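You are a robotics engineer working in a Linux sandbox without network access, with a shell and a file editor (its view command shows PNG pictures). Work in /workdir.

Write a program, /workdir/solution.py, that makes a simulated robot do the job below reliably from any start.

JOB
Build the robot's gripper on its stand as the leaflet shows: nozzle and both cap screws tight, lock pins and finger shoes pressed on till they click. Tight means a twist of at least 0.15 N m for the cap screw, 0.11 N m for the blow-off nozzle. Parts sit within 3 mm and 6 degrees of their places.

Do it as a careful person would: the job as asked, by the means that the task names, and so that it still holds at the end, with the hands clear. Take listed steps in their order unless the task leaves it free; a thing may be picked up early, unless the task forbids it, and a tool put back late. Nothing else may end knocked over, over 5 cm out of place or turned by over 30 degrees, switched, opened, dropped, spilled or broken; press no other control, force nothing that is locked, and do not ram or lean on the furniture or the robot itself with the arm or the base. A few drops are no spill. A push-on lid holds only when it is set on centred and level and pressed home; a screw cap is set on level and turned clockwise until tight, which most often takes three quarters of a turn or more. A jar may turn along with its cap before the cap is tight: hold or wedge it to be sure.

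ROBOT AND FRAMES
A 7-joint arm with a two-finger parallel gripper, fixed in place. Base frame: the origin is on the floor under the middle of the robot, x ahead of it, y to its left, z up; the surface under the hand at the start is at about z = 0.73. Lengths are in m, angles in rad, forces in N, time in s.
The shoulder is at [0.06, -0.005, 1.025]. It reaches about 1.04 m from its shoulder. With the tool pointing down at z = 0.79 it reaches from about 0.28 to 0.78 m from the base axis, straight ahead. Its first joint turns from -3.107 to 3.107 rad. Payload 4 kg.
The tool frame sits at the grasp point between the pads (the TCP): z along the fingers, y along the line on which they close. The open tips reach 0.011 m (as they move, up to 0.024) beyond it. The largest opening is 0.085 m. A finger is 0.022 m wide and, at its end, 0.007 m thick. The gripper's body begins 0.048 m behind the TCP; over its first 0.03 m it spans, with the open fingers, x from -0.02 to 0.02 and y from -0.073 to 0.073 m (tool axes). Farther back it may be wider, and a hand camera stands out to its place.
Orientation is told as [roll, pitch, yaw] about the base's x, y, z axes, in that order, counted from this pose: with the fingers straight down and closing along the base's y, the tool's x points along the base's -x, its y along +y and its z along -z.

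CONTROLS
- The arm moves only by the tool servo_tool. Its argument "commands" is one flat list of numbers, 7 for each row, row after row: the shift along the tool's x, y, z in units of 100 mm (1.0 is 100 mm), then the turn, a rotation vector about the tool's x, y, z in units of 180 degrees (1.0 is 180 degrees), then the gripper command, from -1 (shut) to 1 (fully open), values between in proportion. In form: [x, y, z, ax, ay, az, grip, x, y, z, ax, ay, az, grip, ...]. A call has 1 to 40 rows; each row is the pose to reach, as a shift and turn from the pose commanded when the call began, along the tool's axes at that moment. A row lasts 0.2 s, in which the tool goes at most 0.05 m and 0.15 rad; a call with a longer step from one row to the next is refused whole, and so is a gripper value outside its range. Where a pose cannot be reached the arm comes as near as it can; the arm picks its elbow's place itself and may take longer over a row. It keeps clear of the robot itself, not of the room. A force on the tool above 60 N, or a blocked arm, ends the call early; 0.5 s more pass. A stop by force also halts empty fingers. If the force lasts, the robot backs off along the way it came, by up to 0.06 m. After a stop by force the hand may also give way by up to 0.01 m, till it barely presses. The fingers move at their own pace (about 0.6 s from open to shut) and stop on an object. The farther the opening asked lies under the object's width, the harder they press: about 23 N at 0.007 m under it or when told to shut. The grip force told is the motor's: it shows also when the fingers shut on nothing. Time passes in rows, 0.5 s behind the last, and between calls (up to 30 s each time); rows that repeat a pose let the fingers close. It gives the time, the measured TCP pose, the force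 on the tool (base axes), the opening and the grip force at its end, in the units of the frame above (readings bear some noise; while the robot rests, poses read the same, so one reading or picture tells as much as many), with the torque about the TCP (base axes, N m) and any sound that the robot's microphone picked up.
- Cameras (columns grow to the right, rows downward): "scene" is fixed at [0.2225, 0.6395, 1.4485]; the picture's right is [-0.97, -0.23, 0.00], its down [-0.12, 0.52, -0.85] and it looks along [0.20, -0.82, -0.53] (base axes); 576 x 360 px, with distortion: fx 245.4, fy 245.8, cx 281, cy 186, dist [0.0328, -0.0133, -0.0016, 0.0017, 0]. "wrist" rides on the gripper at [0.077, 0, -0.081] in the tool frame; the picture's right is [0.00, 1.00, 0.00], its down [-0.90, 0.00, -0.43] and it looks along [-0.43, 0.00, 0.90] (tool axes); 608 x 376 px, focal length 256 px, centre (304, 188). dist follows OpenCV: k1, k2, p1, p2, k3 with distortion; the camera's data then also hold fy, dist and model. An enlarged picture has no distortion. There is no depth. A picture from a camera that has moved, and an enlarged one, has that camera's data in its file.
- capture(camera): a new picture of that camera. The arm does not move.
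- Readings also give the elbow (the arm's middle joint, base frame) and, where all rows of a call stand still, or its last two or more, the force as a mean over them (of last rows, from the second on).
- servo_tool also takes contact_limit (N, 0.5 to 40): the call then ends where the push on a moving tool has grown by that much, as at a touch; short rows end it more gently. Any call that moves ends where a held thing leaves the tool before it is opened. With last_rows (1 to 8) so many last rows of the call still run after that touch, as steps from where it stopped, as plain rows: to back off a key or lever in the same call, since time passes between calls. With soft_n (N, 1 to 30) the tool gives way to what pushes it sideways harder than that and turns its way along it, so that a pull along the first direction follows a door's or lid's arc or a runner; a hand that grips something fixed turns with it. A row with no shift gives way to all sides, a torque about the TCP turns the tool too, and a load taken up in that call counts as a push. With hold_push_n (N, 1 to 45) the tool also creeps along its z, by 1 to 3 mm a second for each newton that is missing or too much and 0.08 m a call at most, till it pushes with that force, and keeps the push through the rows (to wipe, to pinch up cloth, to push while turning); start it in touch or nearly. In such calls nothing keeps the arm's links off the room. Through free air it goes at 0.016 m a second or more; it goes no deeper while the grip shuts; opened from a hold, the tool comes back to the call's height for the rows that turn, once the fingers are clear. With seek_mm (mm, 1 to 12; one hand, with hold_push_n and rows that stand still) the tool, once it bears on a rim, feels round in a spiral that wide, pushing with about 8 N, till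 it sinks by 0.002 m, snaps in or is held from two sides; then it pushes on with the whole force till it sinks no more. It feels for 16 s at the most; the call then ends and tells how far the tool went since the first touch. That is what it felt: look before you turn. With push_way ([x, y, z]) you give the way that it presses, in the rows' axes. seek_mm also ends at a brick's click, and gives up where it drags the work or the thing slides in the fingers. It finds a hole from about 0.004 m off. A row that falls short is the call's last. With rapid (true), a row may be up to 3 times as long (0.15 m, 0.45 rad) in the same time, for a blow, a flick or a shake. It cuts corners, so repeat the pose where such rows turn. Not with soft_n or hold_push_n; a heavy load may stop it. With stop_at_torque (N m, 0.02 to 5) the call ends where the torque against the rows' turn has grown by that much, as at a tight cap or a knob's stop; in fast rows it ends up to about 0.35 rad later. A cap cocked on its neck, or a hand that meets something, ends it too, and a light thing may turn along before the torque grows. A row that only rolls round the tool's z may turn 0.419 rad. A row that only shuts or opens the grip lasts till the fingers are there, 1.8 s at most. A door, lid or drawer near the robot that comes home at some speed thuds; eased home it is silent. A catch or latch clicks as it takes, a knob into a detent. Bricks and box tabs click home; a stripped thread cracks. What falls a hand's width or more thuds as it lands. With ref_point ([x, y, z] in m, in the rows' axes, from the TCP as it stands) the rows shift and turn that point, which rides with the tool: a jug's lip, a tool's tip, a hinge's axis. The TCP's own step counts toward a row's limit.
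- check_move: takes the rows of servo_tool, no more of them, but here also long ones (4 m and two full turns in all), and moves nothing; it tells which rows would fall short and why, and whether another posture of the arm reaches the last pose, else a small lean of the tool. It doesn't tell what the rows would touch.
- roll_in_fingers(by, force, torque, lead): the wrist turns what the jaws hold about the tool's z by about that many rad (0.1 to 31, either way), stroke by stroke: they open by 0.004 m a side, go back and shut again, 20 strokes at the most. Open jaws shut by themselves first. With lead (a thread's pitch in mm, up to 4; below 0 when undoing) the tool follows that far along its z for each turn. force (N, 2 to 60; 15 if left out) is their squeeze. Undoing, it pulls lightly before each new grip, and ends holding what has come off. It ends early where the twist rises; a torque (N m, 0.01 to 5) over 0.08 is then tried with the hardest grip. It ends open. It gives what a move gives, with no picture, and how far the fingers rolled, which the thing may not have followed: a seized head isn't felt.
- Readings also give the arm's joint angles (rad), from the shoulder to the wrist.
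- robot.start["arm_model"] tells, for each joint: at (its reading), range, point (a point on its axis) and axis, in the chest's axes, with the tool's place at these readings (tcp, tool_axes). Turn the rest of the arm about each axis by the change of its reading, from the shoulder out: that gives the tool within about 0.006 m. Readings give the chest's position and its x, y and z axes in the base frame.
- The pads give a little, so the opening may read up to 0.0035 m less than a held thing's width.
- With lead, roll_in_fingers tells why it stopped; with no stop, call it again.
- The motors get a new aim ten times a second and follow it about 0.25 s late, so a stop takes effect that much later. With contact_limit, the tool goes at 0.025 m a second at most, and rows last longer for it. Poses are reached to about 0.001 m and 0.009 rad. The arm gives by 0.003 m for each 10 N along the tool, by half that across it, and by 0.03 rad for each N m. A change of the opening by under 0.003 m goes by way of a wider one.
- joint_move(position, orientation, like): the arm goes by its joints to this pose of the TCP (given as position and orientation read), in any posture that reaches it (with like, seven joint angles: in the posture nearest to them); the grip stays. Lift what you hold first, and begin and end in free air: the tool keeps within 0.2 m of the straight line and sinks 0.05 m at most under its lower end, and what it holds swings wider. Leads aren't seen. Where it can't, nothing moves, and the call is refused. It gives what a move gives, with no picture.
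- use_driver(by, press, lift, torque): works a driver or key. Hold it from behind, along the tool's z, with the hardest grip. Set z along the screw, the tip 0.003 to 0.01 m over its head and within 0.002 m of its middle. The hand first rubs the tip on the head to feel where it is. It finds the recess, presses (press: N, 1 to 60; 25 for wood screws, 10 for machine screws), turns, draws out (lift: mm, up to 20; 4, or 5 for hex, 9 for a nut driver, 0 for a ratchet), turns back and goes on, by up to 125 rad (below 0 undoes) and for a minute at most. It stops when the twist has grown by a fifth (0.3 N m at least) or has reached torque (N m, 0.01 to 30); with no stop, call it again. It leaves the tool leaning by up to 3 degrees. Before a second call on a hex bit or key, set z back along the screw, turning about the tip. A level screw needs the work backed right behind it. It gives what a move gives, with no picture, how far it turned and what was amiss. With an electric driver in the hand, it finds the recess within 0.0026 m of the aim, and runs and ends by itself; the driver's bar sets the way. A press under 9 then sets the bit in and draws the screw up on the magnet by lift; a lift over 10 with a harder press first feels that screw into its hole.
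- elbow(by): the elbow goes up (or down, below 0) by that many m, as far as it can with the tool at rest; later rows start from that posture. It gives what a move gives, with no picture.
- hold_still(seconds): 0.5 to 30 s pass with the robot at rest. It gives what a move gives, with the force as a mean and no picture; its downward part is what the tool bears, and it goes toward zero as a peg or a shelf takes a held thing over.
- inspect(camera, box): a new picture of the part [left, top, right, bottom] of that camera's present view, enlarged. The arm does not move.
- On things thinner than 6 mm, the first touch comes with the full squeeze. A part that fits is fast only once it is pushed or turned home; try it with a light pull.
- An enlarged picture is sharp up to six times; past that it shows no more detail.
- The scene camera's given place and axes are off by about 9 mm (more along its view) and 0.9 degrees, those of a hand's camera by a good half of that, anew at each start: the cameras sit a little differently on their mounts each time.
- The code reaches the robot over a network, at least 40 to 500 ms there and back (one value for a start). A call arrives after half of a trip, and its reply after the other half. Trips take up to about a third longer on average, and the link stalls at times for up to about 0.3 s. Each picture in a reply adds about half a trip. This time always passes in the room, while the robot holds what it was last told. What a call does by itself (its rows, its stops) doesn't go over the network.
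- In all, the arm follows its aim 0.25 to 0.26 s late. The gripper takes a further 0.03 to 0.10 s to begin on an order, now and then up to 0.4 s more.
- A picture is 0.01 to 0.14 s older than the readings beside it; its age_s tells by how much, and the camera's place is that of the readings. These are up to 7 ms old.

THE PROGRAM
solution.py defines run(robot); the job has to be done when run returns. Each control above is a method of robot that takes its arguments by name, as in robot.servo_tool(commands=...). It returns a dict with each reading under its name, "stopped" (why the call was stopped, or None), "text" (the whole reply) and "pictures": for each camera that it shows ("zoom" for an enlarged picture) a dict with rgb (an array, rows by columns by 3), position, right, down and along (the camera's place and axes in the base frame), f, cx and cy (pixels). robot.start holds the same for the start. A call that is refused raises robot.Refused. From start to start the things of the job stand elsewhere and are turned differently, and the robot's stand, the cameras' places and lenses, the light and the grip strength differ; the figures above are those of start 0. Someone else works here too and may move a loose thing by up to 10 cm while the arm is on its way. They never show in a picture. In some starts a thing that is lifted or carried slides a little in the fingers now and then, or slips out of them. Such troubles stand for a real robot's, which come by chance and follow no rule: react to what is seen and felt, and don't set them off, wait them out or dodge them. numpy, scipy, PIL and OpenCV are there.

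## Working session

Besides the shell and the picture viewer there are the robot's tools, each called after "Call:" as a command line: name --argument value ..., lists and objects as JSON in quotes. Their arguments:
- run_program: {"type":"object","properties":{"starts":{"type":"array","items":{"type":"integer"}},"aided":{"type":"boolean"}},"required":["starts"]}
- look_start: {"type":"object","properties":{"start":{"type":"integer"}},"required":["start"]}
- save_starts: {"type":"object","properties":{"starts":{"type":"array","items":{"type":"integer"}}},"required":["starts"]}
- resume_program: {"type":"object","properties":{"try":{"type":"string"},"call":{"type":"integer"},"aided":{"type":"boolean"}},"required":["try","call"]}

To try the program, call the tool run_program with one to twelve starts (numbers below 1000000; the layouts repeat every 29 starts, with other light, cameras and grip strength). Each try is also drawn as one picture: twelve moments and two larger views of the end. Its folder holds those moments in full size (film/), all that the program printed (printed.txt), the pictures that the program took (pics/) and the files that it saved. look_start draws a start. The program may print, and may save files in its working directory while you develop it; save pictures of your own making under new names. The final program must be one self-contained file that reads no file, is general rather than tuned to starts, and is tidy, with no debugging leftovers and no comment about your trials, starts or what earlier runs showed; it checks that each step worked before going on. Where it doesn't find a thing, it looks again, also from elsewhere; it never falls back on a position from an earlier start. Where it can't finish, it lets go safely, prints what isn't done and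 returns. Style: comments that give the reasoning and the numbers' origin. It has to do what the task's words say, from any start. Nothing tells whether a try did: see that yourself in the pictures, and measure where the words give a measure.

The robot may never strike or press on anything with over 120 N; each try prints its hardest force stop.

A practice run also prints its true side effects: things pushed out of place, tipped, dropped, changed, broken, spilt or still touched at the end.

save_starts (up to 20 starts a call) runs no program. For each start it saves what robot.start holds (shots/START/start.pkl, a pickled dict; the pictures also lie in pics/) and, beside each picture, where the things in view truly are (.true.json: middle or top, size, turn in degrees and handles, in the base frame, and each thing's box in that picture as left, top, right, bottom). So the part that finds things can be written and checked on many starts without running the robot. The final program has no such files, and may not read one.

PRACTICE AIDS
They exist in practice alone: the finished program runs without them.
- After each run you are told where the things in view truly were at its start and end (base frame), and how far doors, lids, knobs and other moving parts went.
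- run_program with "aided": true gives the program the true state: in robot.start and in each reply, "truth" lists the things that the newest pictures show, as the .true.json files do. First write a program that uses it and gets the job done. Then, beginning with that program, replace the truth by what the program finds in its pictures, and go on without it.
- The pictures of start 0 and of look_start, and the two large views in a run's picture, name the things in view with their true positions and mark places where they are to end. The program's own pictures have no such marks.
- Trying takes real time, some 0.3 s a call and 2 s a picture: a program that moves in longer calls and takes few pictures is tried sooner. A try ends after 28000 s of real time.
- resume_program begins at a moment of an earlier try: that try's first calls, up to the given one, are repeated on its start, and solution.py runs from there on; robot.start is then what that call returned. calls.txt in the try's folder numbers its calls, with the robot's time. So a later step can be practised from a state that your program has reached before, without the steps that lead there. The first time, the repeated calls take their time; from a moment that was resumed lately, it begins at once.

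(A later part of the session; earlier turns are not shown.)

```bash
cd /workdir; wc -l src/*; cat src/0_head.py src/a_geometry.py src/b_arm.py
```

```text
     9 src/0_head.py
    62 src/a_geometry.py
   168 src/b_arm.py
   254 src/c_shapes.py
   469 src/d_vision.py
   338 src/e_plan.py
   484 src/f_hand.py
   315 src/g_job.py
  2099 total
"""Builds the gripper on its stand as the leaflet shows."""
import functools
import itertools

import cv2
import numpy as np
from scipy.sparse.csgraph import dijkstra
from scipy.spatial.transform import Rotation

# ---------------------------------------------------------------- geometry
# All lengths are in mm and all poses are 4 x 4 matrices; only Arm and View speak in metres.

PI = np.pi
UP = np.array([0.0, 0.0, 1.0])


def unit(v):
    return v / np.maximum(np.linalg.norm(v, axis=-1, keepdims=True), 1e-9)


def shift(x=0.0, y=0.0, z=0.0):
    T = np.eye(4)
    T[:3, 3] = x, y, z
    return T


def turn(x=0.0, y=0.0, z=0.0):
    """The pose turned by the rotation vector (x, y, z)."""
    T = np.eye(4)
    T[:3, :3] = cv2.Rodrigues(np.array([x, y, z], float))[0]
    return T


def frame(x, z, origin):
    """The pose with this z axis and with its x axis as near to x as can be."""
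    T = shift(*origin)
    T[:3, 2] = unit(np.asarray(z, float))
    T[:3, 1] = unit(np.cross(T[:3, 2], x))
    T[:3, 0] = np.cross(T[:3, 1], T[:3, 2])
    return T


def inv(T):
    U = np.eye(4)
    U[:3, :3] = T[:3, :3].T
    U[:3, 3] = -U[:3, :3] @ T[:3, 3]
    return U


def carry(T, points):
    return np.asarray(points, float) @ T[:3, :3].T + T[:3, 3]


def rotation_vector(T):
    return Rotation.from_matrix(T[:3, :3]).as_rotvec()


def angle_between(a, b):
    return float(np.arccos(np.clip(unit(a) @ unit(b), -1, 1)))


def gap(A, B):
    """Distance and angle from one pose to another."""
    D = inv(A) @ B
    return float(np.linalg.norm(D[:3, 3])), float(np.arccos(np.clip((np.trace(D[:3, :3]) - 1) / 2, -1, 1)))


def heading(T):
    return np.arctan2(T[1, 0], T[0, 0])


# ---------------------------------------------------------------- the arm

SHOULDER = np.array([60.0, 0.0, 1025.0])
UPPER_ARM, FOREARM, WRIST_TO_TCP = 421.0, 314.0, 310.0      # between the axes of arm_model
FINGERS_DOWN = np.diag([-1.0, 1.0, -1.0])                   # the tool at orientation [0, 0, 0]
WIDEST = 85.0
BENCH = 730.0
GIVE = 0.3                                                  # the arm yields so many mm for each N along the tool


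class Trouble(Exception):
    """A step did not work; the text says what was seen or felt."""


def joints_for(T, most_roll=2.75):
    """Joint angles for tool poses with the elbow straight up; NaN where there are none.

    The limits are narrower than the joints' own, so that the arm is never stretched,
    never has a straight wrist and has room left for corrections.
    """
    w = T[..., :3, 3] - WRIST_TO_TCP * T[..., :3, 2] - SHOULDER
    outward = (w[..., :2] * unit(T[..., :2, 3] - SHOULDER[:2])).sum(-1)
    q1 = np.arctan2(w[..., 1], w[..., 0])
    q4 = np.arccos(np.clip(((w * w).sum(-1) - UPPER_ARM ** 2 - FOREARM ** 2) / (2 * UPPER_ARM * FOREARM), -1, 1))
    q2 = (np.arctan2(np.hypot(w[..., 0], w[..., 1]), w[..., 2])
          - np.arctan2(FOREARM * np.sin(q4), UPPER_ARM + FOREARM * np.cos(q4)))
    c1, s1, c, s = np.cos(q1), np.sin(q1), np.cos(q2 + q4), np.sin(q2 + q4)
    forearm = np.moveaxis(np.array([[c * c1, c * s1, -s], [-s1, c1, 0 * s], [s * c1, s * s1, c]]), (0, 1), (-2, -1))
    M = forearm @ T[..., :3, :3]
    q5, q6 = -np.arctan2(M[..., 1, 2], M[..., 0, 2]), np.arccos(np.clip(M[..., 2, 2], -1, 1))
    q7 = np.arctan2(M[..., 2, 1], M[..., 2, 0])
    within = (outward > 240) & (0.3 < q4) & (q4 < 2.35) & (abs(q5) < 2) & (0.25 < q6) & (q6 < 1.9) & (abs(q7) < most_roll)
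    return np.where(within[..., None], np.stack([q1, q2, 0 * q1, q4, q5, q6, q7], -1), np.nan)


def strain(T):
    """How awkward tool poses are for the arm; infinite where they are out of reach."""
    _, q2, _, q4, _, q6, q7 = np.moveaxis(joints_for(T), -1, 0)
    near_limits = np.maximum(0.1 - q2, 0) + np.maximum(0.6 - q4, 0) + np.maximum(0.55 - q6, 0)
    return np.nan_to_num(2 * near_limits + 0.1 * q7 ** 2, nan=np.inf)


def pose_for(q):
    T = shift(*SHOULDER) @ turn(z=q[0]) @ turn(y=q[1]) @ shift(z=UPPER_ARM) @ turn(y=q[3])
    T = T @ shift(z=FOREARM) @ turn(z=-q[4]) @ turn(y=q[5]) @ turn(z=PI - q[6])
    return T @ shift(z=WRIST_TO_TCP)


def straight(A, B, step=45.0):
    """Poses on the straight line from A (left out) to B, each within a row's limits."""
    D = inv(A) @ B
    v = rotation_vector(D)
    n = max(1, int(np.ceil(max(np.linalg.norm(D[:3, 3]) / step, np.linalg.norm(v) / 0.14))))
    return [A @ shift(*D[:3, 3] * k / n) @ turn(*v * k / n) for k in range(1, n + 1)]


def swing(A, B, roll=0.0):
    """Poses from A (left out) to B with all joints turning evenly, so none meets a limit.

    roll is the last joint's reading at A; a twist may have left it beyond half a turn.
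    """
    a, b = joints_for(A, np.inf), joints_for(B)
    if np.isnan(a + b).any():
        return straight(A, B)
    a[6] += 2 * PI * round((roll - a[6]) / (2 * PI))
    distance, angle = gap(A, B)
    n = max(0, int(distance / 48) - 1, int(angle / 0.145) - 1)
    while True:
        share = np.cumsum([0.5] + [1.0] * n + [0.6, 0.25, 0.05])     # an abrupt stop makes the arm sway
        poses = [pose_for(a + (b - a) * s / share[-1]) for s in share]
        steps = np.array([gap(P, Q) for P, Q in zip([A] + poses, poses)])
        excess = (steps / (48.0, 0.145)).max()
        if excess <= 1:
            return poses
        n = max(n + 1, int(n * excess))


def nearest_on(poses, T):
    """The pose nearest to T on the straight lines through these poses; a rad counts as 100 mm."""
    points = np.array([np.r_[(inv(T) @ P)[:3, 3], 100 * rotation_vector(inv(T) @ P)] for P in poses])
    starts, lines = points[:-1], np.diff(points, axis=0)
    points = starts + lines * np.clip(-(starts * lines).sum(1) / ((lines ** 2).sum(1) + 1e-9), 0, 1)[:, None]
    point = points[np.linalg.norm(points, axis=1).argmin()]
    return T @ shift(*point[:3]) @ turn(*point[3:] / 100)


class Arm:
    """The robot's controls in mm and poses. `pose` is measured, `aim` is commanded.

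    Each pose is missed by half a mm or so in a way of its own, so the aim is reckoned from the rows where it can be.
    """

    def __init__(self, robot):
        self.robot, self.bias, self.clicks = robot, np.zeros(3), 0
        self.read(robot.start)
        self.aim = self.pose
        self.opening = WIDEST

    def read(self, reply):
        self.pose = shift(*np.array(reply["position"]) * 1000 + self.bias)
        self.pose[:3, :3] = Rotation.from_euler("xyz", reply["orientation"]).as_matrix() @ FINGERS_DOWN
        self.joints = np.array(reply["joint angles"])
        self.width = reply["gripper_width"] * 1000
        self.force = np.array(reply["contact_force"])
        self.stopped = reply["stopped"] or ""
        self.clicks += any(line.startswith("heard") and ("snap" in line or "click" in line)
                           for line in reply["text"].splitlines())

    def rebase(self, offset):
        """Shifts the frame in which the poses are told."""
        self.bias, self.pose, self.aim = self.bias + offset, shift(*offset) @ self.pose, shift(*offset) @ self.aim

    def control(self, name, **arguments):
        """Runs a control that moves the tool in a way of its own."""
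        self.read(getattr(self.robot, name)(**arguments))
        self.aim = self.pose

    def follow(self, poses, opening=None, **options):
        """Goes through the poses; tells whether it came to the last one without a stop."""
        self.opening = self.opening if opening is None else float(np.clip(opening, 0, WIDEST))
        grip = 2 * self.opening / WIDEST - 1
        for first in range(0, len(poses), 40):
            chunk, back = poses[first:first + 40], inv(self.aim)
            rows = [[*(back @ T)[:3, 3] / 100, *rotation_vector(back @ T) / PI, grip] for T in chunk]
            self.read(self.robot.servo_tool(commands=[float(x) for x in np.ravel(rows)], **options))
            distance, angle = gap(self.pose, chunk[-1])
            if self.stopped or distance > 4 or angle > 0.04:
                self.aim = nearest_on([self.aim, *chunk], self.pose) if "row's line" in self.stopped else self.pose
                return False
            self.aim = chunk[-1]
        return True

    def move(self, T, opening=None, step=45.0, rest=0, **options):
        return self.follow(straight(self.aim, T, step) + [T] * rest, opening, **options)

    def settle(self, T, **options):
        """Goes to T and corrects what the readings show to be off by more than usual."""
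        for _ in range(3):
            if not self.move(T, rest=2, **options) and self.stopped:
                return False
            distance, angle = gap(self.pose, T)
            if distance < 1.0 and angle < 0.009:
                return True
            self.aim = self.pose
        return distance < 2.5 and angle < 0.02

    def press(self, way, force, poses, **options):
        """Pushes this way with a force, through these poses or for so many rows."""
        poses = [self.aim] * poses if isinstance(poses, int) else poses
        self.follow(poses, hold_push_n=force, push_way=(way @ self.aim[:3, :3]).tolist(), **options)
        if not self.stopped:
            self.aim = shift(*way * (((self.pose - poses[-1])[:3, 3] - GIVE * self.force) @ way)) @ poses[-1]

    def raise_elbow(self, allowed):
        """The elbow drifts sideways over time, and reach is planned with it up. Tells whether it had to move."""
        drifted = abs(self.joints[2] * np.sin(self.joints[1])) > allowed
        if drifted:
            self.control("elbow", by=0.1)
        return drifted

    def unfold(self, T):
        """Goes to T by the joints, into the posture that joints_for describes."""
        angles = Rotation.from_matrix(T[:3, :3] @ FINGERS_DOWN).as_euler("xyz")
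        self.control("joint_move", position=((T[:3, 3] - self.bias) / 1000).tolist(),
                     orientation=angles.tolist(), like=joints_for(T).tolist())
        self.aim = T
```

```bash
cd /workdir; cat src/c_shapes.py
```

```text
# ---------------------------------------------------------------- the things

# Materials. Steel shows as BRIGHT where it faces up, as DIM on a standing rod, as SHEEN on a
# lying one, and else as MIRROR, which may look like anything round it.
(MAT, SLATE, CREAM, PAPER, BLACK, BRIGHT, MIRROR, DIM, SHEEN, HOLE, BLUE, RED, ORANGE, YELLOW, BRASS, GREEN,
 STEEL, HAND) = range(18)
VAGUE = (MIRROR, DIM, SHEEN)


def box(x0, x1, y0, y1, z0, z1, material):
    return (x0 + x1) / 2, (y0 + y1) / 2, abs(x1 - x0) / 2, abs(y1 - y0) / 2, z0, z1, 0, material


def rod(x, y, radius, z0, z1, material):
    return x, y, radius, radius, z0, z1, 1, material


def bevelled(solid, size):
    """Solids that together have the outline of this one with its edges cut."""
    x, y, hx, hy, z0, z1, is_round, material = solid
    widths = [(hx, hy)] if is_round else [(hx, hy - size), (hx - size, hy)]
    return ([(x, y, a, b, z0 + size, z1 - size, is_round, material) for a, b in widths]
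            + [(x, y, hx - size, hy - size, z0, z1, is_round, material)])


class Shape:
    """A rigid thing made of boxes and upright rods, with round marks (holes) on its faces."""

    def __init__(self, name, solids, marks=()):
        self.name = name
        self.solids = np.array(solids, float)
        self.marks = np.array(marks, float).reshape(-1, 5)              # x, y, z, radius, material
        x, y, hx, hy, z0, z1 = self.solids[:, :6].T
        self.low, self.high = np.c_[x - hx, y - hy, z0], np.c_[x + hx, y + hy, z1]
        self.round = self.solids[:, 6] > 0
        self.middle = (self.low.min(0) + self.high.max(0)) / 2
        self.radius = np.linalg.norm(self.high.max(0) - self.middle)
        self.spins = bool(self.round.all() and not self.solids[:, :2].any())

    @staticmethod
    def rim(solid, spacing):
        """Points round a solid's outline, and the outline's direction at each."""
        x, y, hx, hy, _, _, is_round = solid[:7]
        if is_round:
            a = np.linspace(0, 2 * PI, max(12, int(2 * PI * hx / spacing)), endpoint=False)
            return np.c_[x + hx * np.cos(a), y + hx * np.sin(a)], np.c_[-np.sin(a), np.cos(a)]
        corners = np.array([x, y]) + np.array([[-1, -1], [1, -1], [1, 1], [-1, 1], [-1, -1]]) * (hx, hy)
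        sides = [np.linspace(a, b, max(2, int(np.linalg.norm(b - a) / spacing)), endpoint=False)
                 for a, b in zip(corners, corners[1:])]
        return np.vstack(sides), np.vstack([unit(s[1] - s[0]) + 0 * s for s in sides])

    def corners(self):
        rims = [(self.rim(solid, 1e3)[0], z) for solid in self.solids for z in solid[4:6]]
        return np.vstack([np.c_[rim, np.full(len(rim), z)] for rim, z in rims])

    def skin(self):
        """Points on the surface, so dense that no finger fits between them."""
        return self.surface(float(np.clip(self.radius / 25, 2.5, 12)))

    def surface(self, spacing):
        points = []
        for solid in self.solids:
            x, y, hx, hy, z0, z1, is_round = solid[:7]
            rim = self.rim(solid, spacing)[0]
            cap = np.mgrid[-hx:hx:1.6 * spacing, -hy:hy:1.6 * spacing].reshape(2, -1).T
            cap = (cap[np.hypot(*cap.T) < hx] if is_round else cap) + (x, y)
            layers = [(rim, z) for z in np.linspace(z0, z1, 2 + int((z1 - z0) / (1.6 * spacing)))]
            points += [np.c_[p, np.full(len(p), z)] for p, z in layers + [(cap, z0), (cap, z1)]]
        points = np.vstack(points)
        return points[self.distance(points) > -0.01]

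    def edges(self):
        """Points and directions along the edges that are the same from every side."""
        spacing = float(np.clip(self.radius / 14, 1.0, 5))
        points, ways = [], []
        circles = [rod(x, y, r, z, z, material) for x, y, z, r, material in self.marks]
        for solid in [*self.solids, *circles]:
            rim, way = self.rim(solid, spacing)
            corner = np.zeros(len(rim), bool) if solid[6] else (way != np.roll(way, 1, 0)).any(1)
            for z in {solid[4], solid[5]}:
                points.append(np.c_[rim, np.full(len(rim), z)][~corner])
                ways.append(np.c_[way, np.zeros(len(way))][~corner])
            for z in np.arange(solid[4] + spacing, solid[5] - spacing / 2, spacing):
                points.append(np.c_[rim, np.full(len(rim), z)][corner])
                ways.append(np.tile(UP, (corner.sum(), 1)))
        return np.vstack(points), np.vstack(ways)

    def flanks(self, eye):
        """Points and directions along the two sides of each rod as it is seen from eye."""
        points = [np.zeros((0, 3))]
        for x, y, r, _, z0, z1 in self.solids[self.round, :6]:
            towards = np.arctan2(eye[1] - y, eye[0] - x)
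            spread = np.arccos(min(1.0, r / (np.hypot(eye[0] - x, eye[1] - y) + 1e-9)))
            z = np.arange(z0 + 1, z1 - 0.5, float(np.clip(self.radius / 14, 1.0, 5)))
            points += [np.c_[np.tile((x + r * np.cos(a), y + r * np.sin(a)), (len(z), 1)), z]
                       for a in (towards - spread, towards + spread)]
        points = np.vstack(points)
        return points, np.tile(UP, (len(points), 1))

    def distance(self, points, solids=slice(None)):
        """How far each point lies outside the shape, or some of its solids (below 0: inside)."""
        low, high, is_round = self.low[solids], self.high[solids], self.round[solids]
        offset, half = points[:, None] - (low + high) / 2, (high - low) / 2
        out = np.abs(offset) - half
        if is_round.any():
            out[:, is_round, 0] = np.hypot(*offset[:, is_round, :2].T).T - half[is_round, 0]
            out[:, is_round, 1] = -1e3
        return (np.sqrt((np.maximum(out, 0) ** 2).sum(2)) + np.minimum(out.max(2), 0)).min(1)

    def nearest(self, points, enough):
        """The least distance of the points, up to enough. Boxes round both sort out what is far."""
        solids = np.ones(len(self.solids), bool)
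        for _ in range(2):
            low, high = self.low[solids].min(0) - enough, self.high[solids].max(0) + enough
            points = points[((points > low) & (points < high)).all(1)]
            if not len(points):
                return enough
            solids = ((self.low < points.max(0) + enough) & (self.high > points.min(0) - enough)).all(1)
            if not solids.any():
                return enough
        return min(enough, self.distance(points, solids).min())

    def hit(self, eye, rays, up):
        """For unit rays from eye: the length to the first hit (inf for none) and the material there."""
        rays = np.where(np.abs(rays) < 1e-9, 1e-9, rays)
        a, b = (self.low - eye) / rays[:, None], (self.high - eye) / rays[:, None]
        enter, leave = np.minimum(a, b), np.maximum(a, b)
        if self.round.any():
            offset, flat = eye[:2] - self.solids[self.round, :2], (rays[:, :2] ** 2).sum(1)[:, None]
            half = -(rays[:, :2] @ offset.T) / flat
            square = half ** 2 - ((offset ** 2).sum(1) - self.solids[self.round, 2] ** 2) / flat
            root = np.where(square > 0, np.sqrt(np.abs(square)), -1.0)
            enter[:, self.round, :2], leave[:, self.round, :2] = (half - root)[..., None], (half + root)[..., None]
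        length = enter.max(2)
        length[(length > leave.min(2)) | (length < 0)] = np.inf
        each, first = np.arange(len(rays)), length.argmin(1)
        length, face = length[each, first], enter[each, first].argmax(1)
        points = eye + rays * np.minimum(length, 1e4)[:, None]
        rise = -np.sign(rays[each, face]) * up[face]
        curved = self.round[first] & (face < 2)
        rise[curved] = unit(points[curved, :2] - self.solids[first[curved], :2]) @ up[:2]
        material = self.solids[first, 7].astype(int)
        material = np.select([material != STEEL, rise > 0.9, ~curved], [material, BRIGHT, MIRROR],
                             DIM if abs(up[2]) > 0.8 else SHEEN)
        for x, y, z, r, paint in self.marks:
            material[(np.hypot(points[:, 0] - x, points[:, 1] - y) < r) & (np.abs(points[:, 2] - z) < 0.1)] = paint
        return length, material


def both(make):
    """The solids that make(side) gives for the left and for the right side."""
    return make(-1) + make(1)


# Sizes as measured in close pictures. Each origin lies in the middle of the foot; x runs along
# the stand towards the nozzle. The stand's origin lies under its flange, the plate's in its big hole.
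STAND = Shape("stand",
              [box(-89, 119, -54, 54, 0, 10, SLATE), rod(0, 0, 40, 10, 40, STEEL), rod(0, 0, 9.6, 40, 50, STEEL),
               rod(-24, 0, 3, 40, 48, STEEL), box(-18, 48, -51.5, -42, 10, 10.1, MIRROR)]         # the last is lettering
              + both(lambda s: [rod(x, 18 * s, 7, 10, 40, STEEL) for x in (-68, 97.5)]),
              [(35 * np.cos(a), 35 * np.sin(a), 40, 2.6, HOLE) for a in np.radians([60, 90, 120, 240, 270, 300])]
              + both(lambda s: [(x, 45 * s, 10, 4.2, HOLE) for x in (-80.5, 110)]))
# The tray's holes for each kind of part: their places, their radius and how deep the part sinks in.
TRAY_HOLES = {"lock pin": ([(-66, 0), (-22, 0)], 4.1, 18), "jaw sensor": ([(22, 0), (66, 0)], 7.1, 14),
              "dowel": ([(-66, -48), (-22, -48)], 6.1, 10), "cap screw": ([(22, -48), (66, -48)], 4.5, 11),
              "nozzle": ([(66, 48)], 5.5, 11)}
TRAY = Shape("tray", [box(-97.2, 97.2, -77.8, 77.8, 0, 28, CREAM)],
             [(x, y, 28, r, HOLE) for holes, r, _ in TRAY_HOLES.values() for x, y in holes]
             + both(lambda s: [(x, 70.2 * s, 28, 3.6, HOLE) for x in (-90.2, 90.2)]))
KEY_DEPTH = 30.0        # so far the key goes into its holder
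HOLDER = Shape("key holder", [box(-28, 28, -22, 22, 0, 34, CREAM)],
               [(0, 0, 34, 4.6, HOLE)] + both(lambda s: [(x, 14.5 * s, 34, 3.4, HOLE) for x in (-20, 20)]))
LEAFLET = Shape("leaflet", [box(-210, 210, 0, 12, 0, 297, PAPER)])
KEY = Shape("hex key", [rod(0, 0, 3.2, 0, 84, STEEL), rod(0, 0, 5.2, 84, 94, GREEN), rod(0, 0, 6.6, 94, 104, GREEN),
                        *bevelled(box(-36, 36, -9, 9, 104, 124, GREEN), 3)])
PLATE = Shape("adapter plate", [box(-80.5, 112.5, -27, 27, 0, 14, BLUE)],
              [(0, 0, 14, 10.5, HOLE), (0, 0, 0, 10.5, HOLE), (-24, 0, 14, 3.7, HOLE), (97.5, 0, 14, 5.4, HOLE)]
              + both(lambda s: [(38 * s, -11, 14, 5.6, HOLE), (66 * s, 0, 14, 4, HOLE)]))
BODY = Shape("gripper body",
             [box(-52, 52, -22, 22, 0, 39, STEEL), box(-14, 14, -9, 9, 39, 40.5, BLACK)]
             + both(lambda s: [box(52 * s, 78 * s, -13.5, 13.5, 0, 8, STEEL), rod(21 * s, 0, 3, 46, 53, STEEL),
                               box(14 * s, 52 * s, -15.5, 15.5, 39, 46, BLACK),
                               box(14 * s, 52 * s, 12.5, 15.5, 46, 50, BLACK),
                               box(14 * s, 52 * s, -15.5, -12.5, 46, 50, BLACK),
                               box(13 * s, 35 * s, -44, -22, 8, 26, BLACK)]),
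             both(lambda s: [(66 * s, 0, 8, 4.6, HOLE), (42 * s, 0, 46, 3.8, HOLE)]))
FINGER = Shape("finger", [box(-19, 19, -12, 12, 0, 12, STEEL), box(-19, -7, -12, 12, 12, 44, STEEL),
                          box(-17, -9, -8, 8, 44, 56, STEEL)], [(9, 0, 12, 4, HOLE)])
DOWEL = Shape("dowel", bevelled(rod(0, 0, 5, 0, 26, STEEL), 1), [(0, 0, z, 5, DIM) for z in (1, 25)])
SCREW = Shape("cap screw", [rod(0, 0, 3.7, 0, 18, BLACK), rod(0, 0, 6.5, 18, 26, BLACK)])
NOZZLE = Shape("nozzle", [rod(0, 0, 4.7, 0, 11, BRASS), *bevelled(rod(0, 0, 10, 11, 65, BRASS), 1.2)]
               + [rod(0, 0, 5.4 - 0.9 * k, 65 + 4.5 * k, 69.5 + 4.5 * k, BRASS) for k in range(4)])
SENSOR = Shape("jaw sensor", [rod(0, 0, 5.7, 0, 14, MIRROR), rod(0, 0, 8.6, 14, 17, MIRROR),
                              *bevelled(rod(0, 0, 7, 17, 43, YELLOW), 1.2)])
PIN = Shape("lock pin", [rod(0, 0, 3, 0, 18, STEEL), *bevelled(rod(0, 0, 8, 18, 35, RED), 1.2)])
SHOE = Shape("finger shoe", bevelled(box(-8, 8, -12, 12, 0, 19, ORANGE), 1))


class Thing:
    def __init__(self, shape, pose, placed=False):
        self.shape, self.pose, self.belief, self.placed = shape, pose, 1.0, placed

    @property
    def upright(self):
        return self.pose[2, 2] > 0.95

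    @property
    def middle(self):
        return carry(self.pose, self.shape.middle)

    def skin(self):
        return carry(self.pose, self.shape.skin)

    def distance(self, points):
        return self.shape.distance(carry(inv(self.pose), points))


def cast(things, eye, rays):
    """What unit rays from eye meet first: the length, the material and the thing's index (-1: none)."""
    length, material, owner = np.full(len(rays), np.inf), np.full(len(rays), MAT), np.full(len(rays), -1)
    for index, thing in enumerate(things):
        offset = thing.middle - eye
        near = np.flatnonzero(offset @ offset - (rays @ offset) ** 2 < thing.shape.radius ** 2)
        if len(near):
            R = thing.pose[:3, :3]
            hit, paint = thing.shape.hit((eye - thing.pose[:3, 3]) @ R, rays[near] @ R, R[2])
            first = hit < length[near]
            length[near[first]], material[near[first]], owner[near[first]] = hit[first], paint[first], index
    return length, material, owner


def tip_reach(opening):
    """How far the finger tips lie beyond the TCP: they swing on links 57.5 mm long."""
    return np.sqrt(57.5 ** 2 - (opening / 2 - 5.7) ** 2) - 33.0


@functools.lru_cache(None)
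def hand_shape(narrow, wide):
    """The room that the hand takes, in the tool's frame, at any opening from narrow to wide."""
    inner, outer, tip = narrow / 2, wide / 2, tip_reach(narrow)
    return Shape("hand", both(lambda s: [
        box(-11, 11, s * inner, s * (outer + 7.5), tip - 40, tip, HAND),                 # pad
        box(-11, 11, s * inner, s * (outer + 13.5), tip - 40, tip - 4, HAND),            # its bracket
        box(-13.5, 13.5, s * (inner + 3), s * (outer + 19), tip - 50, tip - 20, HAND),
        box(-13.5, 13.5, s * (inner + 3), s * (outer + 32), tip - 60, tip - 34, HAND),   # knuckle
        box(-20, 20, s * inner, s * (outer + 20), tip - 80, tip - 42, HAND)])            # inner link
        + [box(-20, 20, -73, 73, -110, -48, HAND), box(-56, -30, -20, 20, -130, -70, HAND),       # body
           box(30, 100, -15, 15, -125, -75, HAND), box(30, 82, -47, 47, -170, -132, HAND),        # camera
           rod(0, 0, 43, -260, -66, HAND), rod(0, 0, 52, -360, -260, HAND)])                      # wrist
```

```bash
cd /workdir; cat src/e_plan.py
```

```text
# ---------------------------------------------------------------- planning

HOVER = 45.0        # the empty hand comes to a grip straight along its fingers from this far
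LEANS = np.radians([0] + [s * a for a in (8, 15, 22, 30, 38, 45, 52, 58, 65, 72, 90, 118, 152) for s in (1, -1)])
# Per part: the middle of the faces to grip, how far the tips go past it, how far the pads may
# sit to one side, and the part's width along its y and, if it can be gripped so, along its x.
HOLDS = {PLATE: ((15.5, 0, 8.5), 5.5, 28, [54]), BODY: ((0, 0, 33), 5.5, 14, [44]),
         FINGER: ((-13, 0, 34), 8, 7, [24, 12]), SHOE: ((0, 0, 11), 6, 7, [24, 16]),
         KEY: ((0, 0, 114), 18, 7, [18, 72]), DOWEL: ((0, 0, 21), 7, 7, [10]), SCREW: ((0, 0, 22), 7, 7, [13]),
         NOZZLE: ((0, 0, 54), 9, 7, [20]), SENSOR: ((0, 0, 34), 7, 7, [14]), PIN: ((0, 0, 28), 5, 7, [16])}


def clearance(mover, things, enough=30.0):
    """The least distance from a moving thing to the bench and to the things, up to enough."""
    least = min(enough, carry(mover.pose, mover.shape.corners)[:, 2].min() - BENCH)
    rough = mover.distance(np.reshape([t.middle for t in things], (-1, 3))) - [t.shape.radius for t in things]
    for index in np.argsort(rough):
        for a, b, points in ((mover, things[index], things[index].shape.skin), (things[index], mover, mover.shape.corners)):
            if rough[index] < least and least > 0:
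                least = a.shape.nearest(carry(inv(a.pose) @ b.pose, points), least)
    return least


class Grips:
    """Ways to hold a shape round a centre: the tool's poses in the shape's frame, the widths and the costs."""

    def __init__(self, centre, poses, width, cost):
        self.centre, self.poses, self.width, self.cost = (np.array(x) for x in (centre, poses, width, cost))
        self.straight, self.steep = self.poses[:, 2, 2] < -0.999, self.poses[:, 2, 2] < -0.85       # up to 30 degrees
        self.centred = self.straight & (abs(self.poses[:, :2, 3] - self.centre[:2]).max(1) < 0.1)
        self.corners = np.array([carry(pose, hand_shape(width, width + 6).corners)
                                 for pose, width in zip(self.poses, self.width)], np.float32)


@functools.lru_cache(None)
def usual_grips(shape):
    centre, depth, play, widths = HOLDS[shape]
    ways = [(0, widths[0])] if shape.spins else [(k * PI / 2 + half, width) for k, width in enumerate(widths)
                                                 for half in (0, PI)]
    return Grips(centre, *zip(*[
        (shift(*centre) @ turn(z=yaw) @ turn(y=lean + PI) @ shift(aside * play, 0, depth + deeper - tip_reach(width)),
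         width, 0.3 * (lean != 0) + 0.5 * abs(aside) + 0.2 * abs(deeper) + 0.2 * (width != widths[0]))
        for yaw, width in ways for lean in LEANS for aside in (0, 0.55, -0.55, 1, -1)
        for deeper in (0, -1.5, -3, -5, -8, -11, -14, 3) if depth + deeper >= 2]))


def room_to_grip(tool, width, opening, things):
    """The least room, up to 4 mm, that the hand has as it comes to a grip and shuts."""
    room = 4.0
    for back in (0, 14, 30, HOVER):
        if room > 0:
            room = clearance(Thing(hand_shape(width, opening), tool @ shift(z=-back)), things, room)
    return room


class Station:
    """A pose at which a part can rest, with the cost of each way to hold it there.

    depth is how far the part slides in to get there. The costs leave out the things round about
    till confirm has looked at them.
    """

    def __init__(self, shape, pose, depth, things, allowed=True, spins=None, grips=None):
        self.shape, self.pose, self.depth, self.things, self.grips = shape, pose, depth, things, grips or usual_grips(shape)
        spins = spins or (24 if shape.spins else 2 if shape is SHOE else 1)         # turns that change nothing
        self.poses = np.array([pose @ turn(z=2 * PI * k / spins) for k in range(spins)])
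        self.way = pose[:3, 2] if pose[2, 2] > 0.6 else UP                          # the way out
        tools = self.poses[:, None] @ self.grips.poses
        lowest = np.array([(self.grips.corners @ P[2, :3].astype(np.float32)).min(1) + P[2, 3] for P in self.poses])
        tilt, roll = np.arccos(np.clip(-tools[..., 2, 2], -1, 1)), abs(tools[..., 2, 1])
        self.cost = (strain(tools) + strain(tools @ shift(z=-HOVER)) + strain(shift(*self.way * (depth + 20)) @ tools)) / 3
        self.cost += tilt ** 2 + 4 * roll
        self.cost[(lowest < BENCH + 0.5) | (tilt > 1.3) | (roll > 0.3) | np.logical_not(allowed)] = np.inf
        self.openings, self.unsettled = {}, np.ones(self.cost.shape, bool)

    def choice(self, grip):
        """The part's and the tool's pose, and the opening to come and go with."""
        spin = self.cost[:, grip].argmin()
        return self.poses[spin], self.poses[spin] @ self.grips.poses[grip], self.openings.get((spin, grip))

    def confirm(self, grip):
        """Settles the cost of a grip among the things; tells whether it was settled before."""
        width, settled = self.grips.width[grip], True
        while np.isfinite(self.cost[:, grip].min()) and self.choice(grip)[2] is None:
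            settled, spin, (pose, tool, _) = False, self.cost[:, grip].argmin(), self.choice(grip)
            prices = [(np.inf, width)]
            proven = len(self.grips.cost) == 1
            if proven or clearance(Thing(hand_shape(width + 1, width + 12), tool), [Thing(self.shape, pose)]) > 0.2:
                # Wide open fingers forgive a poor aim, narrow ones fit into tight places.
                for opening, price in ((width + 12, 0.0), (width + 6, 0.4)):
                    if min(prices)[0] > 0.4:
                        room = room_to_grip(tool, width, opening, self.things)
                        prices.append((price + 0.3 * (4 - room) if room >= 0.5 else np.inf, opening))
            price, self.openings[spin, grip] = min(prices)
            self.cost[spin, grip] += price
            self.unsettled[spin, grip] = False
            if len(self.openings) > 2500:           # so many blocked grips leave little hope for the others
                self.cost[self.unsettled] = np.inf
        return settled

    def suits(self, grip):
        self.confirm(grip)
        return bool(np.isfinite(self.cost[:, grip].min()))


def route(stations, goals=1):
    """The cheapest chain of (station, grip, next station) from the first station to one of the last goals, or None."""
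    while goals:
        best = np.array([station.cost.min(0) for station in stations], np.float32)
        pairs = best[:, None] + (best + stations[0].grips.cost.astype(np.float32))
        length, before = dijkstra(pairs.min(2) + 4.0, indices=0, return_predecessors=True)     # 4 for each new grip
        hops, b = [], len(stations) - goals + length[-goals:].argmin()
        if not np.isfinite(length[b]):
            break
        while b:
            hops.insert(0, (stations[before[b]], pairs[before[b], b].argmin(), stations[b]))
            b = before[b]
        if all([station.confirm(grip) for a, grip, b in hops for station in (a, b)]):
            return hops
    return None


def best_grip(station):
    """The cheapest grip at a station."""
    hops = route([station, station])
    if not hops:
        raise Trouble(f"the fingers do not get to the {station.shape.name}")
    return hops[0][1]


def free_spots(shape, stand, things):
    """The two roomiest and handiest places on the bench before the stand."""
    spots = carry(stand.pose, np.mgrid[-300:381:40, -230:-100:40, 0:1].reshape(3, -1).T)
    room = np.min([t.distance(spots + 10 * UP) for t in things], axis=0) - np.hypot(*(shape.high.max(0) - shape.middle)[:2])
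    price = np.maximum(90 - room, 0) + abs(np.linalg.norm((spots - SHOULDER)[:, :2], axis=1) - 500) / 4
    spots = [spots[k] for k in np.argsort(price) if room[k] > 15]
    return spots[:1] + [spot for spot in spots if np.linalg.norm(spot - spots[0]) > 150][:1]


def on_the_bench(shape, rest, spots, things, **options):
    """Stations at these spots for a shape that rests like this, turned all ways."""
    rest = at_rest(shape, rest @ shift(*-shape.middle))
    return [Station(shape, shift(*spot) @ turn(z=yaw) @ rest, 0, things, **options)
            for spot in spots for yaw in np.arange(0, 2 * PI, PI / 4)]


def parking(shape, site, things, **options):
    """Stations at which to set a part down for a while: the key's holder, the tray's holes for thin parts, else the bench."""
    if shape is KEY:
        stations = [Station(KEY, site.key_home @ turn(z=k * PI / 4), KEY_DEPTH, things, **options) for k in range(8)]
        for station in stations[1:]:
            station.cost += 1           # it should end as it stood at first
        return stations
    if shape.name not in TRAY_HOLES or shape is DOWEL:          # a dowel mirrors the tray, and is hard to see there
        return on_the_bench(shape, np.eye(4), free_spots(shape, site.stand, things), things, **options)
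    # A part that is 6 mm in its hole slides down the rest by itself.
    tops = [site.tray.pose @ shift(x, y, 28) for x, y in TRAY_HOLES[shape.name][0]]
    return [Station(shape, top @ shift(z=-6), 6, things, **options) for top in tops
            if clearance(Thing(shape, top), [t for t in things if t is not site.tray]) > 3]


def resting(part, things):
    """The station at which a part rests now; its depth is how far the part must rise to come free."""
    way = part.pose[:3, 2] if part.pose[2, 2] > 0.6 else UP
    depth = next((d for d in range(0, 46, 3)
                  if clearance(Thing(part.shape, shift(*way * (d + 2)) @ part.pose), things, 1) >= 1), 45)
    return Station(part.shape, part.pose, depth, things)


def plan(start, goal, site):
    """The hops from start to goal, by way of parking places if need be. With no goal, any of these will do."""
    hops = route([start, goal]) if goal else None
    if not hops:
        upright = parking(start.shape, site, start.things)
        goals = [goal] if goal else upright
        hops = route([start, *upright * bool(goal), *goals], len(goals))
    if not hops:
        spots = free_spots(start.shape, site.stand, start.things)[:1]
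        lying = [station for rest in SIGNS[start.shape][3] if abs(rest[2, 2]) < 0.3
                 for station in on_the_bench(start.shape, rest, spots, start.things)]
        hops = route([start, *lying, *upright * bool(goal), *goals], len(goals))
    return hops


def cheapest(judge, centre, spread, random):
    """Draws numbers at random and varies the best; gives the cheapest result that has some margin, or None.

    judge(numbers, a cost to beat) gives the cost and the result, whose first item is its margin in mm.
    """
    results = []
    draws = centre + np.array(spread) * random.uniform(-1, 1, (2000, len(spread)))
    for cost, numbers in sorted(((judge(n, 20)[0], n) for n in draws), key=lambda draw: draw[0])[:8]:
        for share in np.geomspace(0.2, 0.01, 160):
            trial = numbers + share * np.array(spread) * random.normal(size=len(spread)) * (random.random(len(spread)) < 0.5)
            cost, numbers = min((cost, numbers), (judge(trial, cost)[0], trial), key=lambda draw: draw[0])
        results.append(judge(numbers, np.inf))
    results = sorted((result for result in results if result[1] and result[1][0] > 0.3), key=lambda result: result[0])
    return results[0][1][1:] if results else None


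def pinch(part, things, random):
    """For a part that no usual grip gets at: a station with any grip that lifts it, or None.

    The grip may use a pad's corner alone, or come askew, for the shutting fingers turn a loose part square.
    """
    shape = part.shape
    skin = shape.surface(max(0.7, shape.radius / 40))

    def under_pads(tips, border):
        local = carry(inv(tips), skin)
        inside = np.minimum(11 - abs(local[:, 0]), -local[:, 2])
        return local[inside > -border], inside[inside > -border]

    def judge(numbers, to_beat):
        yaw, lean, roll, x, z, play = numbers
        tips = inv(part.pose) @ shift(*part.middle) @ turn(z=yaw) @ turn(y=PI + lean) @ turn(x=roll) @ shift(x, 0, z)
        across = tips[:3, 1]
        normal = unit(across * ((1, 1, 0) if shape.spins else abs(across) == abs(across).max()))
        askew, points = angle_between(across, normal), under_pads(tips, 1)[0]
        by_its_ends = shape.spins and abs(across[2]) > 0.7          # a rod is apt to spring out of such a grip
        if askew > 0.65 or abs(roll) > 0.3 or by_its_ends or not len(points):
            return np.inf, None
        low, high = points.min(0), points.max(0)
        centre, opening = carry(tips, (low + high) / 2), round(high[1] - low[1] + 2 * play)
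        tips = tips @ shift(y=(low[1] + high[1]) / 2)
        square = shift(*centre) @ turn(*unit(np.cross(across, normal)) * askew) @ shift(*-centre) @ tips
        points, inside = under_pads(square, 0)
        if not len(points) or max(opening, np.ptp(points[:, 1])) > WIDEST:
            return np.inf, None
        y = points[:, 1]
        width, ends = round(np.ptp(y)), (y > y.max() - 0.1, y < y.min() + 0.1)
        grip = square @ shift(0, (y.max() + y.min()) / 2, -tip_reach(width))
        tool = part.pose @ tips @ shift(z=-tip_reach(width))
        # Each margin guards against an aim that is off by a millimetre or so.
        margins = [min(inside[end].max() for end in ends) - 2.5, play - 1]
        lever = np.linalg.norm((carry(part.pose, centre) - part.middle)[:2])
        cost = (strain(np.array([tool, tool @ shift(z=-HOVER), shift(z=HOVER) @ tool])).mean() + 0.3 * lean ** 2
                + 2 * askew + lever / 40 + 3 * np.exp(-np.array(margins)).sum())
        if cost >= to_beat or clearance(Thing(hand_shape(opening, opening), tool), [part]) < 1:
            return np.inf, None
        margins.append(room_to_grip(tool, width, opening, things))
        return cost + 3 * np.exp(-margins[-1]), (min(margins), tool, grip, centre, width, opening)

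    found = cheapest(judge, (0, 0, 0, 0, 0, 3.5), (PI, 1.2, 0.3, 11 + shape.radius / 3, shape.radius / 2 + 6, 2.5), random)
    if not found:
        return None
    tool, grip, centre, width, opening = found
    station = Station(shape, tool @ inv(grip), resting(part, things).depth, things, spins=1,
                      grips=Grips(centre, [grip], [width], [0.0]))
    station.cost[:], station.openings, station.way = 0.0, {(0, 0): opening}, UP
    return station


def rescue(part, things, goal, site):
    """The hop that takes a part from a tight or far place to a free one, resting as it does now; or None."""
    start, spots = pinch(part, things, site.random), free_spots(part.shape, site.stand, things)
    for pose in (part.pose, start.pose) if start else ():
        ends = on_the_bench(part.shape, shift(*-pose[:3, 3]) @ pose, spots, things, spins=1, grips=start.grips)
        ends = sorted((end for end in ends if end.suits(0)), key=lambda end: end.cost.min())
        if ends:
            handy = (end for end in ends if plan(Station(part.shape, end.pose, 0, things), goal, site))
            return [(start, 0, next(handy, ends[0]))]
    return None


def sweep(part, things, random):
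    """A level stroke of one finger that pushes a part towards free space: the tool's two poses and the opening, or None."""
    floor = part.skin()[:, 2].min()

    def judge(numbers, to_beat):
        course, side, lean, aside, length, opening = numbers
        way, opening = turn(z=course)[:3, 0], int(np.clip(opening, 0, WIDEST))
        point = np.r_[(part.middle + aside * np.cross(UP, way))[:2], floor + 4 + 11 * abs(np.sin(lean))]
        # The finger goes edge first, in which way it is thinnest.
        tool = shift(*point) @ turn(z=course + PI * (side > 0)) @ turn(y=PI + lean) @ shift(0, -opening / 2 - 4, -tip_reach(opening))
        poses = [shift(*way * s) @ tool for s in np.linspace(-part.shape.radius - 14, length, 6)]
        # What the part lies on does not hem it in, so its room is measured a little above it.
        hemmed = 25 - min(t.distance([part.middle + way * (length + 11 + part.shape.radius) + 20 * UP])[0] for t in things)
        cost = strain(np.array(poses)).mean() + lean ** 2 + (aside / 4) ** 2 + max(hemmed, 0) / 5 + abs(length) / 100
        if cost >= to_beat or length < -5:
            return np.inf, None
        hand = hand_shape(opening, opening)
        rooms = np.array([clearance(Thing(hand, T), things, 4) for T in poses[1:]]
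                         + [room_to_grip(poses[0], opening, opening, [part, *things])])
        return cost + np.logaddexp(0, 1 - rooms).sum(), (rooms.min(), poses[0], poses[-1], opening)

    return cheapest(judge, (0, 0, 0, 0, 15, 45), (PI, 1, 0.15, 5, 20, 40), random)


def path(A, B, roll, opening, held, things):
    """Poses that take the tool from A to B clear of the things, or None. held has its pose in the tool's frame."""
    movers = [Thing(hand_shape(round(opening), round(opening)), np.eye(4)), *([held] if held else [])]

    def room(T, enough):
        return min(clearance(Thing(m.shape, T @ m.pose), things, enough) for m in movers)

    def raised(T, height):
        lowest = min(carry(T @ m.pose, m.shape.corners)[:, 2].min() for m in movers)
        outward = unit((T[:3, 3] - SHOULDER) * (1, 1, 0))
        tries = (shift(*UP * max(BENCH + height - lowest, 0) + outward * k * s) @ T for k in range(0, 200, 15) for s in (-1, 1))
        return next((U for U in tries if np.isfinite(joints_for(U, np.inf)).all()), T)

    best, chosen = -np.inf, None
    ends = [(T, min(room(T, 20), 20)) for T in (A, B)]
    # A part that has not been seen yet is 85 mm tall at the most, so only short ways stay lower.
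    for height in (0, 95, 140, 190, 240, 300)[gap(A, B)[0] > 70:]:
        up, over = raised(A, height), raised(B, height)
        over = over if np.isfinite(strain(over)) else B
        poses = (straight(A, up, 35) + [up]) * (gap(A, up)[0] > 1) + swing(up, over, roll)
        poses += swing(over, B) if gap(over, B)[0] > 1 else []
        worst = np.inf
        for T in [T for P, Q in zip([A] + poses, poses) for T in straight(P, Q, 18)]:
            # The arm cuts corners, so 20 mm are wanted, less only near ends that have less.
            wanted = min(20, *(have + 0.15 * gap(end, T)[0] - 2 for end, have in ends))
            worst = min(worst, room(T, wanted + 1) - wanted, room(T, 1.0) * 100)
            if worst < best:
                break
        if worst > best:
            best, chosen = worst, poses
        if best >= 0:
            break
    return chosen if best > -10 else None


def view_poses(point, distance, lean, up):
    """Tool poses from which the camera sees the point above the fingers, the nearest to the wish first.

    lean is how far the line of sight goes sideways for each mm down; up is the way that the picture's top points.
    """
    outward = unit((point - SHOULDER) * (1, 1, 0))
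    changes = itertools.product(np.arange(-0.5, 1.2, 0.1), np.arange(-0.9, 0.91, 0.3), (1, 0.85, 0.7, 1.3))
    for tilt, roll, share in sorted(changes, key=lambda c: abs(c[0]) + 0.5 * abs(c[1]) + 1.5 * abs(1 - c[2])):
        along = unit(np.tan(tilt) * outward + lean - UP)
        camera = frame(np.cross(along, up), along, point - along * max(distance * share, min(distance, 200)))
        T = camera @ turn(z=roll) @ turn(x=-0.15) @ inv(Camera.MOUNT)
        if strain(T) < 0.6:
            yield T
```

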